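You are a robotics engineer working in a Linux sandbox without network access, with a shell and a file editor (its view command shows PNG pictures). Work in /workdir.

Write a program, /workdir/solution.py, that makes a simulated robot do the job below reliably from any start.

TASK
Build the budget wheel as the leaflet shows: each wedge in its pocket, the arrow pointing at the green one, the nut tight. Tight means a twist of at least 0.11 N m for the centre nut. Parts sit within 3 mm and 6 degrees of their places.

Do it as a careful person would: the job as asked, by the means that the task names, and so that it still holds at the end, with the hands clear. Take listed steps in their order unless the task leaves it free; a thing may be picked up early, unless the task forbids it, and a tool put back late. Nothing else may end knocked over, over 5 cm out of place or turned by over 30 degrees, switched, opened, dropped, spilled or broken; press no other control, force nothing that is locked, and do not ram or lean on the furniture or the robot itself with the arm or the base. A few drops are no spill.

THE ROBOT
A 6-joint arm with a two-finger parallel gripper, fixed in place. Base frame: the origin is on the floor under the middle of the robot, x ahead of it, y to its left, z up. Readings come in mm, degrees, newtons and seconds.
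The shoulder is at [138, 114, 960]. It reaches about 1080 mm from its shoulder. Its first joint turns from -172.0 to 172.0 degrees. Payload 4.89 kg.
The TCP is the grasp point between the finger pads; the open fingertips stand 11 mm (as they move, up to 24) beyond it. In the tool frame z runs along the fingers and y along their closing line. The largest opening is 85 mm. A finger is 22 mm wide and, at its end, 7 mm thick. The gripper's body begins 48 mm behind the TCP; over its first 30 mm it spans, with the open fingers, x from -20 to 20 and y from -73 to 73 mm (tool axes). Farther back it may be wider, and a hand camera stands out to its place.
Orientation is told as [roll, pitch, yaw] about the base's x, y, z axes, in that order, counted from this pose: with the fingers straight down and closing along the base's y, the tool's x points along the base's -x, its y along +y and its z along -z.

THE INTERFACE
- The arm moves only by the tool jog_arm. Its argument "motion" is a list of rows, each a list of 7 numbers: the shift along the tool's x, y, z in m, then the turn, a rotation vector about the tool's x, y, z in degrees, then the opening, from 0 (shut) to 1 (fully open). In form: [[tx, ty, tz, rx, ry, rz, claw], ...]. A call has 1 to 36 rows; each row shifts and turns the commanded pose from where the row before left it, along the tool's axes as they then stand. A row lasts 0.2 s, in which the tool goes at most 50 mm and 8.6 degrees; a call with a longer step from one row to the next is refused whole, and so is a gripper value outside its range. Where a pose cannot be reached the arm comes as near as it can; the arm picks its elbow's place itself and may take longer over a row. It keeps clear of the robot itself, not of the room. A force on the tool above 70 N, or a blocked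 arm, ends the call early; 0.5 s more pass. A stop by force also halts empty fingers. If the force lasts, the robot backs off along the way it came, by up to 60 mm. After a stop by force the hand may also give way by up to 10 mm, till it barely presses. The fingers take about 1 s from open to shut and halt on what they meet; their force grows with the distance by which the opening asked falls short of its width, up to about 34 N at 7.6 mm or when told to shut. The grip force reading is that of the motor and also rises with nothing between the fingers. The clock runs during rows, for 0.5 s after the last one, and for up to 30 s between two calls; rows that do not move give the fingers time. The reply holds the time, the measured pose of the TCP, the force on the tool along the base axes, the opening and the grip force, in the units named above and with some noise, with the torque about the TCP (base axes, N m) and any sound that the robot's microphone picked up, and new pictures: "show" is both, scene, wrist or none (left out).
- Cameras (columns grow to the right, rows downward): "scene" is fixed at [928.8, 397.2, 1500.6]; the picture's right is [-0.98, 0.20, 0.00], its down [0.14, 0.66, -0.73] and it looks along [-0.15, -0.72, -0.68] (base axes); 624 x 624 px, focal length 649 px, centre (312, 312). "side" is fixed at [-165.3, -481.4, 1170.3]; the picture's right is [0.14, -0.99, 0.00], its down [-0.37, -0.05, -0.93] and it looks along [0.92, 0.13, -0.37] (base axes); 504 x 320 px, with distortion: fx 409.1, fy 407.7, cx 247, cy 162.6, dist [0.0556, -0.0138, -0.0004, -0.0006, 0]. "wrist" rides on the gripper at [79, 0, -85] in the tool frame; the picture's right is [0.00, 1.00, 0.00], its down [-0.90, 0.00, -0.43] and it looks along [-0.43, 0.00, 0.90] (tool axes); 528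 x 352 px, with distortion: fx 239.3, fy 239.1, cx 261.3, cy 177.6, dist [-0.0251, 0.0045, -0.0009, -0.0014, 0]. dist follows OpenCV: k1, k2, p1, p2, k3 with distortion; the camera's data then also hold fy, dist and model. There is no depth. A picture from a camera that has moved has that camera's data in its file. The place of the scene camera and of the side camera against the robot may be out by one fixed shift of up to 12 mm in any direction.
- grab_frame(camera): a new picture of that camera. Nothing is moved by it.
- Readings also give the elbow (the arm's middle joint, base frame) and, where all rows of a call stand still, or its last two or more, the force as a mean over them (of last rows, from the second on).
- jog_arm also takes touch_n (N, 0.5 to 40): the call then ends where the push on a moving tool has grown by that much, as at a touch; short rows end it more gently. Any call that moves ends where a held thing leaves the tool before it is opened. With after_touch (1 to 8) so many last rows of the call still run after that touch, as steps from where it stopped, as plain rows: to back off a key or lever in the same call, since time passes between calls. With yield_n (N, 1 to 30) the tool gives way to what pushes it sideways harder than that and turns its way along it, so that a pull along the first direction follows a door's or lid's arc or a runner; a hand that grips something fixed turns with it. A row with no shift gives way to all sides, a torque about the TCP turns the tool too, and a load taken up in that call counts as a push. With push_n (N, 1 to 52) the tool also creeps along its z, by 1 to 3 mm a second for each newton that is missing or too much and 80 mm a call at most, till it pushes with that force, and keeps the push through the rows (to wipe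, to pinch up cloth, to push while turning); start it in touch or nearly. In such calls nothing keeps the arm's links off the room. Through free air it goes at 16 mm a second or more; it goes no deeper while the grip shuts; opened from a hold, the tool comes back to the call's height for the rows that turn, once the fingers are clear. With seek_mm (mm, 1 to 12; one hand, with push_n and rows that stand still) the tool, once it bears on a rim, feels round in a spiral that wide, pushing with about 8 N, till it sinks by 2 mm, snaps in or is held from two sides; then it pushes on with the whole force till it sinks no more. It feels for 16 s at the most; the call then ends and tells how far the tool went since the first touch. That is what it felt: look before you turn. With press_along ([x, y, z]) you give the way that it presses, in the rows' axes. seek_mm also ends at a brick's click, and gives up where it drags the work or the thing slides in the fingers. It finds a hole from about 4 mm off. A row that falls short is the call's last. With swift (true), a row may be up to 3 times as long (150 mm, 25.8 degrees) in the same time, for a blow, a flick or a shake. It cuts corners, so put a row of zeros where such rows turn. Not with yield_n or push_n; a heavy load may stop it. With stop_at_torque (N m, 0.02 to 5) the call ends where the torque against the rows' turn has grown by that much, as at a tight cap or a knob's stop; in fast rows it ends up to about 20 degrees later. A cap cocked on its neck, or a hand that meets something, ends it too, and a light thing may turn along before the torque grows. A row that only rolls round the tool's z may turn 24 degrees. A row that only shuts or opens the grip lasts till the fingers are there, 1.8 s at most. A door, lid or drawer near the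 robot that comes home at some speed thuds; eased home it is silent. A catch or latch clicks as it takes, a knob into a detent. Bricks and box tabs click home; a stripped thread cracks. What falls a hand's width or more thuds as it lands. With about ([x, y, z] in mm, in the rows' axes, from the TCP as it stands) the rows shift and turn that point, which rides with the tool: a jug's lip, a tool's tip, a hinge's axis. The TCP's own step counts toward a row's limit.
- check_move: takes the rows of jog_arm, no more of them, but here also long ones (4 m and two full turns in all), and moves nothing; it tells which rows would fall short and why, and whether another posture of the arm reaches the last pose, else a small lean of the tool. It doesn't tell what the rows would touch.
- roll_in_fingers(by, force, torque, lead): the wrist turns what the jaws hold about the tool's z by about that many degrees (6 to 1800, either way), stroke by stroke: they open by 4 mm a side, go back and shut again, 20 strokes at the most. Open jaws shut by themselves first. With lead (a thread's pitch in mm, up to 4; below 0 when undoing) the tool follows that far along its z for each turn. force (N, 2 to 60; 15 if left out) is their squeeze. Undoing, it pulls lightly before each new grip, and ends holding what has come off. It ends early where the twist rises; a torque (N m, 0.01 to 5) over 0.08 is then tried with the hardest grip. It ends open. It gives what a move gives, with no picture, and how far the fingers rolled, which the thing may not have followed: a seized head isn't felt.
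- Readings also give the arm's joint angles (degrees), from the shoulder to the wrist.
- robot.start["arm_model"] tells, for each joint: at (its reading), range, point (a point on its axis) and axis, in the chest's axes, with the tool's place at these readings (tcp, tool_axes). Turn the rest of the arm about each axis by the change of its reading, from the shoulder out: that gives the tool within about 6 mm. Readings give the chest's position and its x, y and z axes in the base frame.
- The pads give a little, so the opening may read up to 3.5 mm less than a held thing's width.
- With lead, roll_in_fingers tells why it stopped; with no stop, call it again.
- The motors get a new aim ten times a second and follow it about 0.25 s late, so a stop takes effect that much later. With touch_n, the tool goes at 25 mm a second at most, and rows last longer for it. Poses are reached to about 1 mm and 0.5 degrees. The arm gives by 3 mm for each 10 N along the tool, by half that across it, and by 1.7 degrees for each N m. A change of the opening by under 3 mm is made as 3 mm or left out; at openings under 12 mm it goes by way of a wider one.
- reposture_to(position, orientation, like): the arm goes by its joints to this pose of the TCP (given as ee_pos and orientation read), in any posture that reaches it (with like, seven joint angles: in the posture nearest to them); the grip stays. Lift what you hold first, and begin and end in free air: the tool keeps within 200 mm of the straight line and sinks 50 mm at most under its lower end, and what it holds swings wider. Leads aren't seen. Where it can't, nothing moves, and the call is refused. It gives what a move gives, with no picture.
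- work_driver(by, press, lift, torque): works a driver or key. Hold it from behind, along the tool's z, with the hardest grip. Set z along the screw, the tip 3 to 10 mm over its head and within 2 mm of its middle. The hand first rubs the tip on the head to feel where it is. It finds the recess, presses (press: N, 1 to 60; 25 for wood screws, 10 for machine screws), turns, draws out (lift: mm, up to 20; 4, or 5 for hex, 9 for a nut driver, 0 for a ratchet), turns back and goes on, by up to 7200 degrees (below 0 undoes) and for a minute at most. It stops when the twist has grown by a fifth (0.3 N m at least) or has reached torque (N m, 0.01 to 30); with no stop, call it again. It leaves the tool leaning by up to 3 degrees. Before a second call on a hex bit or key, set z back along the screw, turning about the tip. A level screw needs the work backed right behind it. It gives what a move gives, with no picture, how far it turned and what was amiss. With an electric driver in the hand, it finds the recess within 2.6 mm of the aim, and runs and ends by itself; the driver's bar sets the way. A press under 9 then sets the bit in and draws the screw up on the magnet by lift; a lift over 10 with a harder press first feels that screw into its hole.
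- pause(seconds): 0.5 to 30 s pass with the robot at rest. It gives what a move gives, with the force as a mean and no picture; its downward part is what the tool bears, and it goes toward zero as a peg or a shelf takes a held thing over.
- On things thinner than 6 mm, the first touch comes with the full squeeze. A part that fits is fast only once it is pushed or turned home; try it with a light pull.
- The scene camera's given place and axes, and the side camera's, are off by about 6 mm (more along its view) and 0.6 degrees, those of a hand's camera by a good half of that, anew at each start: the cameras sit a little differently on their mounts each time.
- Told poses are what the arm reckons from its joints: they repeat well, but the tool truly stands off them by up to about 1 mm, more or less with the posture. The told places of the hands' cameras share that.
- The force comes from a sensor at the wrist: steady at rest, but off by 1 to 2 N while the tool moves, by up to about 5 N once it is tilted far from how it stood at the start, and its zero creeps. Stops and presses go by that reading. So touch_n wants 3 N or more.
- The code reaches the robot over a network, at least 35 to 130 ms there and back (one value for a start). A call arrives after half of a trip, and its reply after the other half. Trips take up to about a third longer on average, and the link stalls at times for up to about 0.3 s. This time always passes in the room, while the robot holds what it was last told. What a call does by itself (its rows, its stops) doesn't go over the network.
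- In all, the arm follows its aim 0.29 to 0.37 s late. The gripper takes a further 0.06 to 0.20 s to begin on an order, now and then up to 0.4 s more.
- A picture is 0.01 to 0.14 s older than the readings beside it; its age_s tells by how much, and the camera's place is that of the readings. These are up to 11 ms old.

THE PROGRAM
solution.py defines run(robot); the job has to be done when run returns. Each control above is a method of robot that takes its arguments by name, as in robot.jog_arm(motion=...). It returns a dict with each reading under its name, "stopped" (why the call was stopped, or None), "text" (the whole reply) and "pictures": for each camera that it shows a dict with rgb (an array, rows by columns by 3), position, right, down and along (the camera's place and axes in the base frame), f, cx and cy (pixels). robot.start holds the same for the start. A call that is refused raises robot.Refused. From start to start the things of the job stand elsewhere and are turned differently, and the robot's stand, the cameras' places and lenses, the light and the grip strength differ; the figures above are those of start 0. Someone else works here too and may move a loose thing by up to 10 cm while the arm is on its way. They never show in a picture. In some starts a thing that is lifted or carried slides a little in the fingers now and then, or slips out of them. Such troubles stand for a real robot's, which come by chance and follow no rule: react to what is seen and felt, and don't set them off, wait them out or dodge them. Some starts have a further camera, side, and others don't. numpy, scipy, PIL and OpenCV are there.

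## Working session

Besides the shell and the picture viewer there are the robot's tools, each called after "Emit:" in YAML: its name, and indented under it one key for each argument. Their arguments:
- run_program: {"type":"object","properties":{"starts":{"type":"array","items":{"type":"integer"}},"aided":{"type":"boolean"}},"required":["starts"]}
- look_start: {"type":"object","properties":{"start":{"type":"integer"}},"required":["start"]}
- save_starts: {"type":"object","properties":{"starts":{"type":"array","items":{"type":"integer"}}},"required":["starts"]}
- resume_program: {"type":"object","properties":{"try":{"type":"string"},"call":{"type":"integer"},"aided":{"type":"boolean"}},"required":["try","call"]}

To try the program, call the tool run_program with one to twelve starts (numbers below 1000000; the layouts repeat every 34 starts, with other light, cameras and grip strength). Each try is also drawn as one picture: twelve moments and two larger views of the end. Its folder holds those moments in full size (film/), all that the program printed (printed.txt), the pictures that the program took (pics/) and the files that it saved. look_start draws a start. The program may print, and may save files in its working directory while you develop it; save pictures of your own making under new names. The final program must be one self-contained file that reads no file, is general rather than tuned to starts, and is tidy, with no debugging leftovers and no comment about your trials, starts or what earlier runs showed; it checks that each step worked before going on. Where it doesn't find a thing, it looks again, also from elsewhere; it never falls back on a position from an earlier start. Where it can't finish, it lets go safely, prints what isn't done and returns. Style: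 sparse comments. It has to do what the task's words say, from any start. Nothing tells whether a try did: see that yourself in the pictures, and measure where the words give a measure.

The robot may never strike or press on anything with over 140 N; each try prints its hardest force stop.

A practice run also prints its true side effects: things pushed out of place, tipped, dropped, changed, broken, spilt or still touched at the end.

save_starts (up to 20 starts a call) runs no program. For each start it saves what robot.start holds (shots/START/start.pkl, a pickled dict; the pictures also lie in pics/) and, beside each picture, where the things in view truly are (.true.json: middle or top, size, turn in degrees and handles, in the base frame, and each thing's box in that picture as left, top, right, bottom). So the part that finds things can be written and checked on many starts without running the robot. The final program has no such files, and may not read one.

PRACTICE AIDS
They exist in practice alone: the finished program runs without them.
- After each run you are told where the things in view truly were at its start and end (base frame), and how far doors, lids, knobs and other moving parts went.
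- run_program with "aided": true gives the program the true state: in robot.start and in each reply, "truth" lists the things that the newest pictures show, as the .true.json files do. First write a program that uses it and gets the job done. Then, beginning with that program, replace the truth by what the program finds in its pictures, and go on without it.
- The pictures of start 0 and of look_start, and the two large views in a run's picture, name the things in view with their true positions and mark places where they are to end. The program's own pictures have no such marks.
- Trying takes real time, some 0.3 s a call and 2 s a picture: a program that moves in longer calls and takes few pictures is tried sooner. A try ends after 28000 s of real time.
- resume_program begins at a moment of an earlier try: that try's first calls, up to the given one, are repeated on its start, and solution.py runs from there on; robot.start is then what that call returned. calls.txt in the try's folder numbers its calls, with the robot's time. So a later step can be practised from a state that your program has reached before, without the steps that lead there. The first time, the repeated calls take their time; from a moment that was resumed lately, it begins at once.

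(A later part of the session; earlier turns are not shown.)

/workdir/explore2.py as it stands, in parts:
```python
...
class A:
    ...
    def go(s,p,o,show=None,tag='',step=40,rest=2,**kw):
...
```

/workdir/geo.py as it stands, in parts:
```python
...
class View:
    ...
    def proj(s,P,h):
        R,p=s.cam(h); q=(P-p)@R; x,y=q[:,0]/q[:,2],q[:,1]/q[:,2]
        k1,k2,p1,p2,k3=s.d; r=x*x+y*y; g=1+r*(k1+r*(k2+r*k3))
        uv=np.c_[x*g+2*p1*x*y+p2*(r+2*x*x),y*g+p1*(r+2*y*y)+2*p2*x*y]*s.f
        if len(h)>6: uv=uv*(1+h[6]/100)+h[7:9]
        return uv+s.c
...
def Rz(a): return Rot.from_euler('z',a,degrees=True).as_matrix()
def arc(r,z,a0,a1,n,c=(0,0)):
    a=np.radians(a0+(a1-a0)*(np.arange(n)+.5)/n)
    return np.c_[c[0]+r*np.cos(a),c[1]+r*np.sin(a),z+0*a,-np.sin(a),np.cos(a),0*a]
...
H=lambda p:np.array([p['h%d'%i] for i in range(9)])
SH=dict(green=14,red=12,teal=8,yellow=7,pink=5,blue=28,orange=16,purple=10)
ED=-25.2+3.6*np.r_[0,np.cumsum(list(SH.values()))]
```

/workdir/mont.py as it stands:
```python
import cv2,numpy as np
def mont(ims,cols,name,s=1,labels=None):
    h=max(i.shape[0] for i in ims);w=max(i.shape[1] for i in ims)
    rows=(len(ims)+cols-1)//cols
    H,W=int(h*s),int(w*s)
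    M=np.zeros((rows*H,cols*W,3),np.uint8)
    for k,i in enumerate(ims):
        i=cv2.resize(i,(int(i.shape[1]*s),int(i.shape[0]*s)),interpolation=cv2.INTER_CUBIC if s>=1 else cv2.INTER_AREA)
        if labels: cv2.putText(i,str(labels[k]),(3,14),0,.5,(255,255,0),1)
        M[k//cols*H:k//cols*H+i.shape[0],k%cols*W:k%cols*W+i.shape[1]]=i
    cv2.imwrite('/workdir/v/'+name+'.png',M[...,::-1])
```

Emit:
run_program:
  starts: [0]
  aided: true

```text
start 0: the program ran to its end; ended at 76 s after 44 calls; force stops 0; side effects: none; picture: runs/004_start0/film.png
truly, at the start (base frame, mm): round budget board middle [654.0, -285.0, 772.0], turned -123.0 degrees; blue wedge middle [575.0, -704.0, 757.0], turned -137.0 degrees; orange wedge middle [882.0, -187.0, 757.0], turned 40.0 degrees; purple wedge middle [496.0, -392.0, 757.0], turned 25.0 degrees; green wedge middle [457.0, -582.0, 757.0], turned -23.0 degrees; red wedge middle [878.0, -21.0, 757.0], turned 160.0 degrees; teal wedge middle [602.0, -570.0, 757.0], turned 54.0 degrees; yellow wedge middle [796.0, -100.0, 757.0], turned -37.0 degrees; pink wedge middle [377.0, -480.0, 757.0], turned 167.0 degrees; hub disc middle [988.0, -58.0, 745.0], turned 53.0 degrees; pointer arrow middle [597.0, -477.0, 745.0], turned -138.0 degrees; centre nut middle [678.0, -599.0, 748.0], turned -38.0 degrees
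truly, at the end (base frame, mm): round budget board middle [682.0, -334.0, 772.0], turned -121.0 degrees; blue wedge middle [575.0, -704.0, 757.0], turned -137.0 degrees; orange wedge middle [882.0, -187.0, 757.0], turned 40.0 degrees; purple wedge middle [496.0, -392.0, 757.0], turned 25.0 degrees; green wedge middle [457.0, -582.0, 757.0], turned -23.0 degrees; red wedge middle [878.0, -21.0, 757.0], turned 160.0 degrees; teal wedge middle [602.0, -570.0, 757.0], turned 54.0 degrees; yellow wedge middle [796.0, -100.0, 757.0], turned -37.0 degrees; pink wedge middle [377.0, -480.0, 757.0], turned 167.0 degrees; hub disc middle [988.0, -58.0, 745.0], turned 53.0 degrees; pointer arrow middle [597.0, -477.0, 745.0], turned -138.0 degrees; centre nut middle [678.0, -599.0, 748.0], turned -38.0 degrees; wheel leaflet middle [1070.0, -243.0, 873.0], turned -135.0 degrees
```

```bash
cd /workdir; cut -c1-500 $(ls -d runs/* | tail -1)/out.txt
```

```text
 [ 654. -285.  900.] err [ 0.1 -0.2 -0.2] [ 0.  -0.2  0.1]   2.3
 [ 850. -100.  900.] err [-0.3  0.7 -0.1] [-0.1 -0.2  0.1]   5.8
 [ 450. -500.  900.] err [-0.4  0.5 -0.1] [ 0.   0.1 -0.2]   11.7
 [ 654. -285.  900.] err [ 0.3 -0.4 -0.2] [-0.1  0.2 -0.3]   15.4
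 [ 750. -420.  850.] err [ 0.1 -0.4  0.1] [ 0.1  0.1 -0.3]   17.5
 [ 750. -420.  850.] err [ 0.1 -0.3  0.2] [ 0.1  0.1 -0.3]   19.0
 [ 750. -420.  850.] err [ 0.1 -0.3  0.2] [ 0.1  0.1 -0.3]   20.3
 [ 750.2 -420.   850. ] err [-0.1 -0.3  0.2] [ 0.1  0.1 -0.3]   21.6
 [ 750.4 -420.   850. ] err [-0.3 -0.3  0.2] [ 0.1  0.1 -0.3]   22.9
 [ 750.6 -420.   850. ] err [-0.5 -0.3  0.2] [ 0.1  0.1 -0.3]   24.2
 [ 750.8 -420.   850. ] err [ 0.1 -0.3  0.2] [ 0.1  0.1 -0.3]   25.5
 [ 750.6 -420.   850. ] err [ 0.2 -0.3  0.2] [ 0.1  0.1 -0.3]   26.8
 [ 750.4 -420.   850. ] err [-0.4 -0.5  0.2] [ 0.1  0.1 -0.3]   28.1
 [ 750.2 -420.   850. ] err [-0.2 -0.5  0.2] [ 0.1  0.1 -0.3]   29.4
 [ 750. -420.  850.] err [ 0.  -0.5  0.2] [ 0.1  0.1 -0.3]   30.7
 [ 750.  -419.8  850. ] err [ 0.  -0.7  0.2] [0.1 0.1 0. ]   32.0
 [ 750.  -419.6  850. ] err [ 0.  -0.8  0.2] [ 0.1  0.1 -0.2]   33.3
 [ 750.  -419.4  850. ] err [ 0.  -1.   0.2] [ 0.1  0.1 -0.4]   34.6
 [ 750.  -419.2  850. ] err [ 0.  -1.2  0.2] [ 0.1  0.1 -0.1]   35.9
 [ 750.  -419.4  850. ] err [ 0.  -1.   0.2] [0.1 0.1 0.1]   37.2
 [ 750.  -419.6  850. ] err [ 0.  -0.8  0.2] [ 0.1  0.1 -0.2]   38.5
 [ 750.  -419.8  850. ] err [ 0.  -0.6  0.2] [0.1 0.1 0. ]   39.8
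 [ 750. -420.  850.] err [ 0.  -0.4  0.2] [ 0.1  0.1 -0.3]   41.1
85 [ 750. -420.  850.] err [ 0.  -0.4  0.2] [ 0.1  0.1 -0.3]   43.2
70 [ 750. -420.  850.] err [ 0.  -0.4  0.2] [ 0.1  0.1 -0.3]   45.7
56 [ 750. -420.  850.] err [ 0.  -0.4  0.2] [ 0.1  0.1 -0.3]   48.2
40 [ 750. -420.  850.] err [ 0.  -0.4  0.2] [ 0.1  0.1 -0.3]   50.7
30 [ 750. -420.  850.] err [ 0.  -0.4  0.2] [ 0.1  0.1 -0.3]   53.2
24 [ 750. -420.  850.] err [ 0.  -0.4  0.2] [ 0.1  0.1 -0.3]   55.5
14 [ 750. -420.  850.] err [ 0.  -0.4  0.2] [ 0.1  0.1 -0.3]   57.8
0 [ 750. -420.  850.] err [ 0.  -0.4  0.2] [ 0.1  0.1 -0.3]   60.3
 [ 750. -420.  772.] err [ 2.  -1.4 17.2] [ 0.2  0.  -0.3]  [-2.3, 3.8, 32.8] 61.9
 [ 750. -420.  760.] err [ 1.6 -1.3 30. ] [ 0.2  0.  -0.3] stopped in row 5: the force on the tool changed by as much as was asked; the commanded pose now lies on the row's line, as far along as the tool got [0.5, 1.5, 6.6] 63.4
time: 63.4
ee_pos: [751.6, -421.3, 790.0]
orientation: [0.2, 0.0, -45.3]
ft_force: [0.5, 1.5, 6.6]
torque: [-0.02, 0.02, 0.01]
grip_width: 0.0
grip_force: 24.1
joint angles: [-40.9, 54.8, 0.0, 61.4, 116.2, 89.8, 4.3]
elbow: [327.0, -221.9, 1205.2]
joints allow a turn about the tool's z of: [170.0, -180.0]
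chest position: [-0.0, -0.2, 960.1]
chest axes: [[1.0, 0.0, 0.0002], [0.0, 1.0, -0.0001], [-0.0002, 0.0001, 1.0]]
stopped in row 5: the force on the tool changed by as much as was asked; the commanded pose now lies on the row's line, as far along as the tool got ['stopped', 'text', 'time', 'ee_pos', 'orientation', 'ft_force', 'torque', 'grip_width', 'grip_force', 'joint angles', 'elbow', "joints allow a turn about the tool's z of", 'chest position', 'chest axes', 'stopped in row 5', 'truth', 'pictures']
 [ 750. -420.  760.] err [ 1.  -0.8 30. ] [ 0.2 -0.1 -0.3]  [1.9, 0.4, 6.2] 64.7
 [ 750. -420.  761.] err [ 1.  -0.8 29. ] [ 0.2 -0.1 -0.3]  [2.3, -0.1, 4.5] 66.0
 [ 750. -420.  762.] err [ 0.  -0.6 28.2] [ 0.1  0.1 -0.3]  [0.4, 0.1, 0.8] 67.3
 [ 750. -420.  763.] err [ 0.1 -0.7 28.1] [ 0.1  0.1 -0.3]  [0.3, 0.5, 0.1] 68.6
 [ 750. -420.  768.] err [ 0.  -0.5 28.3] [ 0.1  0.1 -0.3]  [-0.2, 0.5, 0.1] 69.9
 [ 750. -420.  753.] err [-0.1 -0.5 37.2] [ 0.1  0.1 -0.3] stopped in row 5: the force on the tool changed by as much as was asked; the commanded pose now lies on the row's line, as far along as the tool got [0.1, 0.1, 0.9] 71.4
 [ 750. -420.  753.] err [-0.1 -0.5 37.2] [ 0.1  0.1 -0.3]  [0.3, 0.2, 0.7] 72.7
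 [ 750. -420.  763.] err [ 0.  -0.5 37.5] [ 0.1  0.1 -0.3]  [0.2, 0.6, 0.7] 74.0
 [ 750. -420.  863.] err [ 0.2 -0.4 37. ] [ 0.1  0.1 -0.3]   75.7
{'stopped': None, 'text': 'would fall short: row 1 (row 1: joint 6 at its end (1 is at the shoulder); short by 1.0 mm and 129.0 degrees; another posture of the arm reaches the last pose)', 'would fall short': 'row 1 (row 1: joint 6 at its end (1 is at the shoulder); short by 1.0 mm and 129.0 degrees; another posture of the arm reaches the last pose)', 'truth': [{'name': 'round budget board', 'centre': [682.0, -334.0, 772.0], 'size': [210.0, 210.0, 64.0], 'yaw': -121.0, 'tilt': 0, 'foot_top_z': [
{'stopped': None, 'text': 'taken', 'taken': '', 'truth': [{'name': 'round budget board', 'centre': [682.0, -334.0, 772.0], 'size': [210.0, 210.0, 64.0], 'yaw': -121.0, 'tilt': 0, 'foot_top_z': [740.0, 804.0]}, {'name': 'blue wedge', 'centre': [575.0, -704.0, 757.0], 'size': [80.0, 146.0, 34.0], 'yaw': -137.0, 'tilt': 0, 'foot_top_z': [740.0, 774.0]}, {'name': 'orange wedge', 'centre': [882.0, -187.0, 757.0], 'size': [80.0, 90.0, 34.0], 'yaw': 40.0, 'tilt': 0, 'foot_top_z': [740.0, 774.0]}, {'nam
```

```bash
cd /workdir; python3 - <<'EOF'
s=open('explore2.py').read().split('def run')[0]
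s+='''
def run(robot):
    a=A(robot)
    a.go([700,-320,870],[0,0,-45])
    for off,st in (([3,3,3],10),([2,2,1],1),([6,6,6],20)):
      for d in np.arange(7)*.2:
        p=np.array([700+d,-320+d,870]);o=np.array([0,0,-45+d])
        a.go(p+off,o+[0,0,off[0]],rest=0,tag='#');a.go(p,o,rest=1,step=st)
      a.go(p-[0,0,3],o,rest=1,step=1,tag='dn');a.go(p-[0,0,6],o,rest=1,step=1,tag='dn')
'''
open('solution.py','w').write(s)
EOF
cat > g4.py <<'EOF'
from geo import *
import itertools
L=pickle.load(open('runs/004_start0/log.pkl','rb'));h=H(pickle.load(open('par.pkl','rb')))
ims=[]
for w,l in [L[i] for i in (0,2,4,6)]:
    v=View(l);R=Rot.from_euler('xyz',l['orientation'],degrees=True).as_matrix()@np.diag([-1.,1,-1])
    tip=np.sqrt(57.15**2-(w/2-4.93)**2)-32.05
    im=cv2.resize(v.rgb,None,fx=2,fy=2,interpolation=cv2.INTER_CUBIC);im=(255*(im/255)**.6).astype(np.uint8)
    y=w/2
    for hx,pts in ((11,[(y,tip),(y+7.5,tip),(y,tip-38),(y+7.5,tip-38)]),(8,[(y+7,tip-18),(y+14,tip-20),(y+18,tip-45),(y+7,tip-45)]),(19.5,[(y+5,tip-40),(y+20,tip-38),(y+33,tip-52),(45,-75),(5,-75)]),(30,[(0,-58),(32,-58),(40,-72),(0,-72)])):
      for s in(-1,1):
        P=np.array([(x,s*a,b) for x in(-hx,hx) for a,b in pts])@R.T+l['ee_pos']
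        cv2.polylines(im,[cv2.convexHull((v.proj(P,h)*2+.5).astype(np.int32))],True,(0,255,255))
    ims.append(im[330:,100:960])
mont(ims,2,'a')
EOF
python3 g4.py
```

```text
(no output)
```

Emit:
run_program:
  starts: [0]
  aided: true

```text
start 0: the program ran to its end; ended at 59 s after 49 calls; force stops 0; side effects: none; picture: runs/005_start0/film.png
truly, at the start (base frame, mm): round budget board middle [654.0, -285.0, 772.0], turned -123.0 degrees; blue wedge middle [575.0, -704.0, 757.0], turned -137.0 degrees; orange wedge middle [882.0, -187.0, 757.0], turned 40.0 degrees; purple wedge middle [496.0, -392.0, 757.0], turned 25.0 degrees; green wedge middle [457.0, -582.0, 757.0], turned -23.0 degrees; red wedge middle [878.0, -21.0, 757.0], turned 160.0 degrees; teal wedge middle [602.0, -570.0, 757.0], turned 54.0 degrees; yellow wedge middle [796.0, -100.0, 757.0], turned -37.0 degrees; pink wedge middle [377.0, -480.0, 757.0], turned 167.0 degrees; hub disc middle [988.0, -58.0, 745.0], turned 53.0 degrees; pointer arrow middle [597.0, -477.0, 745.0], turned -138.0 degrees; centre nut middle [678.0, -599.0, 748.0], turned -38.0 degrees
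truly, at the end (base frame, mm): round budget board middle [654.0, -285.0, 772.0], turned -123.0 degrees; blue wedge middle [575.0, -704.0, 757.0], turned -137.0 degrees; orange wedge middle [882.0, -187.0, 757.0], turned 40.0 degrees; purple wedge middle [496.0, -392.0, 757.0], turned 25.0 degrees; green wedge middle [457.0, -582.0, 757.0], turned -23.0 degrees; red wedge middle [878.0, -21.0, 757.0], turned 160.0 degrees; teal wedge middle [602.0, -570.0, 757.0], turned 54.0 degrees; yellow wedge middle [796.0, -100.0, 757.0], turned -37.0 degrees; pink wedge middle [377.0, -480.0, 757.0], turned 167.0 degrees; hub disc middle [988.0, -58.0, 745.0], turned 53.0 degrees; pointer arrow middle [597.0, -477.0, 745.0], turned -138.0 degrees; centre nut middle [678.0, -599.0, 748.0], turned -38.0 degrees; wheel leaflet middle [1070.0, -243.0, 873.0], turned -135.0 degrees
```

```bash
cd /workdir; grep -v '#' $(ls -d runs/* | tail -1)/out.txt
```

```text
 [ 700. -320.  870.] err [ 0.3 -0.2 -0.5] [0.1 0.  0.1]   2.7
 [ 700. -320.  870.] err [0.5 0.3 0. ] [0.1 0.1 0.2]   4.7
 [ 700.2 -319.8  870. ] err [ 0.2 -0.1 -0.1] [ 0.1  0.  -0.1]   6.8
 [ 700.4 -319.6  870. ] err [ 0.5 -0.2  0.1] [ 0.1  0.1 -0.1]   8.8
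 [ 700.6 -319.4  870. ] err [ 0.5 -0.2  0.1] [0.1 0.1 0. ]   10.8
 [ 700.8 -319.2  870. ] err [ 0.5 -0.2  0.5] [0.  0.1 0. ]   12.8
 [ 701. -319.  870.] err [ 0.6 -0.6  0.3] [0.  0.1 0. ]   14.8
 [ 701.2 -318.8  870. ] err [ 0.4 -0.4  0.2] [0.  0.1 0.1]   16.8
dn [ 701.2 -318.8  867. ] err [ 0.3 -0.3  0.3] [0.  0.1 0.1]   18.5
dn [ 701.2 -318.8  864. ] err [ 0.5 -0.4 -0.2] [0.  0.1 0.1]   20.2
 [ 700. -320.  870.] err [0.4 0.  0.3] [0.  0.1 0. ]   22.8
 [ 700.2 -319.8  870. ] err [ 0.2 -0.1  0. ] [0.  0.1 0.3]   25.4
 [ 700.4 -319.6  870. ] err [ 0.1 -0.2  0.5] [0.  0.1 0.1]   28.0
 [ 700.6 -319.4  870. ] err [ 0.6 -0.8  0.4] [0.1 0.1 0. ]   30.6
 [ 700.8 -319.2  870. ] err [ 0.3 -0.9  0.5] [0.1 0.  0.2]   33.3
 [ 701. -319.  870.] err [ 0.4 -0.7  0.6] [0.1 0.  0.1]   35.9
 [ 701.2 -318.8  870. ] err [ 0.7 -0.2  0.9] [0.1 0.  0. ]   38.5
dn [ 701.2 -318.8  867. ] err [ 0.6 -0.5  1.2] [0.1 0.  0. ]   40.2
dn [ 701.2 -318.8  864. ] err [ 0.6 -0.4  0.8] [0.1 0.  0. ]   41.9
 [ 700. -320.  870.] err [0.5 0.  0.8] [0.1 0.  0. ]   43.9
 [ 700.2 -319.8  870. ] err [ 0.2 -0.5  0.3] [0.1 0.  0.1]   46.0
 [ 700.4 -319.6  870. ] err [ 1.  -0.3  0.9] [0.1 0.  0.1]   48.0
 [ 700.6 -319.4  870. ] err [ 0.3 -0.1  0.4] [ 0.1  0.  -0.1]   50.0
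 [ 700.8 -319.2  870. ] err [0.8 0.1 0.8] [0.1 0.  0.1]   52.0
 [ 701. -319.  870.] err [0.7 0.2 1. ] [ 0.1 -0.1  0.1]   54.0
 [ 701.2 -318.8  870. ] err [0.4 0.2 0.7] [ 0.1 -0.1  0. ]   56.0
dn [ 701.2 -318.8  867. ] err [0.6 0.  0.7] [0.1 0.  0. ]   57.7
dn [ 701.2 -318.8  864. ] err [0.5 0.  0.7] [0.1 0.  0. ]   59.4
```

View /workdir/v/a.png

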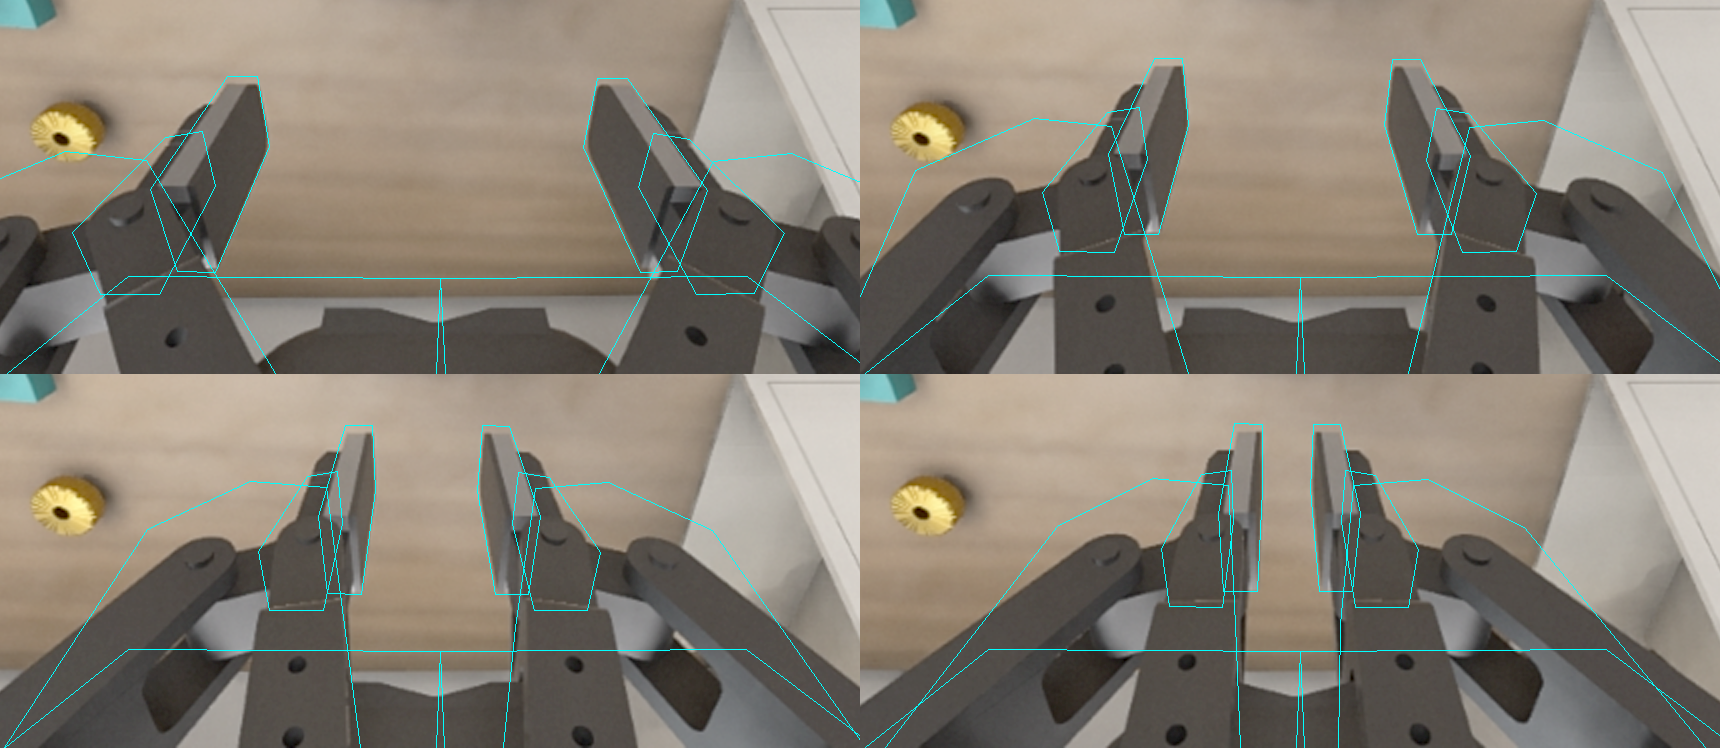

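```bash
cd /workdir; cat > col.py <<'EOF'
from geo import *
import json,itertools
D={}
for i in range(34):
    d=pickle.load(open(f'shots/{i}/start.pkl','rb'))
    for cam in ('scene','wrist'):
        v=View(d,cam);h=np.zeros(6);th=json.load(open(f'shots/{i}/pics/000_{cam}.true.json'))['things']
        hsv=cv2.cvtColor(v.im/255,cv2.COLOR_RGB2HSV)
        m=(hsv[...,0]>12)&(hsv[...,0]<48)&(hsv[...,1]>.25)&(hsv[...,1]<.62)&(hsv[...,2]>.2)
        ref=np.median(v.im[m],0);D.setdefault('ref',[]).append(ref)
        im=v.im/ref*np.array([.5,.41,.315]);off=[]
        for t in th:
            if t['name'] in('hub disc','centre nut','round budget board'):
                hh=25 if 'board' in t['name'] else t['size'][2]
                u=v.proj(np.vstack([arc(t['size'][0]/2,740+z,0,360,40,t['centre'])[:,:3] for z in(0,hh)]),h);b=np.array(t['box']).reshape(2,2)
                if abs((u.max(0)-u.min(0))-(b[1]-b[0])).max()<4: off.append(b.mean(0)-.5-(u.max(0)+u.min(0))/2)
        if not off: continue
        off=np.mean(off,0)
        for t in th:
            n=t['name'].split()[0];c=t['centre']
            if 'wedge' in t['name']:
                w=t['size'][1]/2;S=[(n,[(31,w*.45,13),(31,-w*.45,13),(10,w*.35,13),(10,-w*.35,13)])]
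            elif n=='hub':S=[(n,arc(18,10,0,360,6)[:,:3])]
            elif n=='centre':S=[(n,arc(9,16,0,360,6)[:,:3])]
            elif n=='pointer':S=[(n,[(2,0,10),(10,0,10),(-29,0,10)])]
            else:S=[('board',arc(55,18,0,360,10)[:,:3]),('table',arc(135,0,0,360,10)[:,:3])]+[(k+'_arc',arc(86,18,a+4,b-4,3)[:,:3]) for k,a,b in zip(SH,ED,ED[1:])]
            for k,P in S:
                for x,y in np.round(v.proj(np.array(P)@Rz(t['yaw']).T+[c[0],c[1],740],h)+off).astype(int):
                    if 0<=x<im.shape[1] and 0<=y<im.shape[0] and(cam=='scene' or not cv2.dilate(v.mask,np.ones((25,25)))[y,x]):D.setdefault(k,[]).append(im[y,x])
r=np.array(D.pop('ref'));print('ref',np.percentile(r/r[:,:1],[0,50,100],0).round(2),r[:,0].min(),r[:,0].max())
for k in sorted(D):
    h=cv2.cvtColor(np.float32(D[k])[None],cv2.COLOR_RGB2HSV)[0];h[:,0]=(h[:,0]+60)%360-60
    print('%-11s'%k,len(h),*[np.percentile(h[:,j],[5,25,50,75,95]).round(2 if j else 0).tolist() for j in range(3)])
EOF
python3 col.py
```

```text
Traceback (most recent call last):
  File "/workdir/col.py", line 15, in <module>
    u=v.proj(np.vstack([arc(t['size'][0]/2,740+z,0,360,40,t['centre'])[:,:3] for z in(0,hh)]),h);b=np.array(t['box']).reshape(2,2)
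                                                                                                            ~^^^^^^^
KeyError: 'box'
```

```bash
cd /workdir; sed -i "s/\['things'\]$/['things'];th=[t for t in th if 'box' in t and 'leaf' not in t['name']]/" col.py; python3 col.py
```

```text
ref [[1.   0.77 0.57]
 [1.   0.83 0.66]
 [1.   0.87 0.72]] 103.894554 157.37323
blue        180 [29.0, 216.0, 216.0, 218.0, 228.0] [0.12, 0.4, 0.56, 0.6, 0.63] [0.32, 0.41, 0.47, 0.52, 0.64]
blue_arc    164 [216.0, 218.0, 219.0, 221.0, 233.0] [0.1, 0.34, 0.43, 0.49, 0.57] [0.4, 0.47, 0.52, 0.56, 0.61]
board       523 [32.0, 33.0, 34.0, 34.0, 35.0] [0.33, 0.36, 0.37, 0.39, 0.41] [0.58, 0.67, 0.73, 0.78, 0.84]
centre      270 [36.0, 39.0, 40.0, 41.0, 42.0] [0.56, 0.64, 0.69, 0.74, 0.81] [0.3, 0.39, 0.48, 0.61, 0.84]
green       216 [38.0, 114.0, 130.0, 133.0, 134.0] [0.29, 0.35, 0.44, 0.49, 0.52] [0.37, 0.43, 0.46, 0.5, 0.71]
green_arc   160 [88.0, 103.0, 116.0, 125.0, 131.0] [0.31, 0.36, 0.39, 0.42, 0.48] [0.37, 0.42, 0.45, 0.48, 0.54]
hub         230 [35.0, 37.0, 38.0, 40.0, 43.0] [0.1, 0.11, 0.13, 0.14, 0.15] [0.72, 0.79, 0.84, 0.87, 0.94]
orange      193 [21.0, 22.0, 23.0, 24.0, 30.0] [0.42, 0.65, 0.69, 0.77, 0.8] [0.6, 0.71, 0.76, 0.8, 0.86]
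orange_arc  171 [22.0, 23.0, 24.0, 24.0, 25.0] [0.58, 0.66, 0.71, 0.74, 0.77] [0.69, 0.75, 0.79, 0.83, 0.9]
pink        199 [-10.0, -7.0, -2.0, 15.0, 31.0] [0.3, 0.35, 0.37, 0.39, 0.48] [0.41, 0.61, 0.72, 0.77, 0.87]
pink_arc    147 [-9.0, -6.0, -2.0, 3.0, 11.0] [0.31, 0.33, 0.34, 0.36, 0.38] [0.61, 0.68, 0.72, 0.77, 0.82]
pointer     171 [17.0, 25.0, 30.0, 33.0, 38.0] [0.07, 0.09, 0.1, 0.14, 0.27] [0.21, 0.23, 0.26, 0.33, 0.44]
purple      235 [-21.0, 277.0, 280.0, 284.0, 293.0] [0.24, 0.33, 0.38, 0.41, 0.44] [0.39, 0.45, 0.49, 0.54, 0.82]
purple_arc  158 [-53.0, 281.0, 284.0, 289.0, 297.0] [0.25, 0.3, 0.36, 0.4, 0.44] [0.41, 0.44, 0.46, 0.5, 0.57]
red         168 [4.0, 5.0, 6.0, 7.0, 30.0] [0.38, 0.57, 0.62, 0.68, 0.71] [0.55, 0.62, 0.66, 0.69, 0.79]
red_arc     155 [6.0, 7.0, 9.0, 10.0, 15.0] [0.55, 0.61, 0.65, 0.68, 0.71] [0.53, 0.57, 0.61, 0.66, 0.73]
table       532 [29.0, 30.0, 31.0, 32.0, 33.0] [0.32, 0.36, 0.37, 0.39, 0.43] [0.35, 0.44, 0.48, 0.52, 0.6]
teal        203 [35.0, 154.0, 172.0, 174.0, 176.0] [0.19, 0.35, 0.45, 0.52, 0.6] [0.35, 0.43, 0.47, 0.51, 0.63]
teal_arc    150 [137.0, 164.0, 168.0, 172.0, 174.0] [0.2, 0.34, 0.4, 0.47, 0.53] [0.38, 0.44, 0.47, 0.51, 0.56]
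yellow      200 [34.0, 43.0, 44.0, 45.0, 46.0] [0.38, 0.6, 0.67, 0.71, 0.75] [0.58, 0.7, 0.75, 0.8, 0.88]
yellow_arc  147 [41.0, 43.0, 44.0, 45.0, 46.0] [0.55, 0.61, 0.65, 0.68, 0.73] [0.63, 0.69, 0.74, 0.79, 0.84]
```

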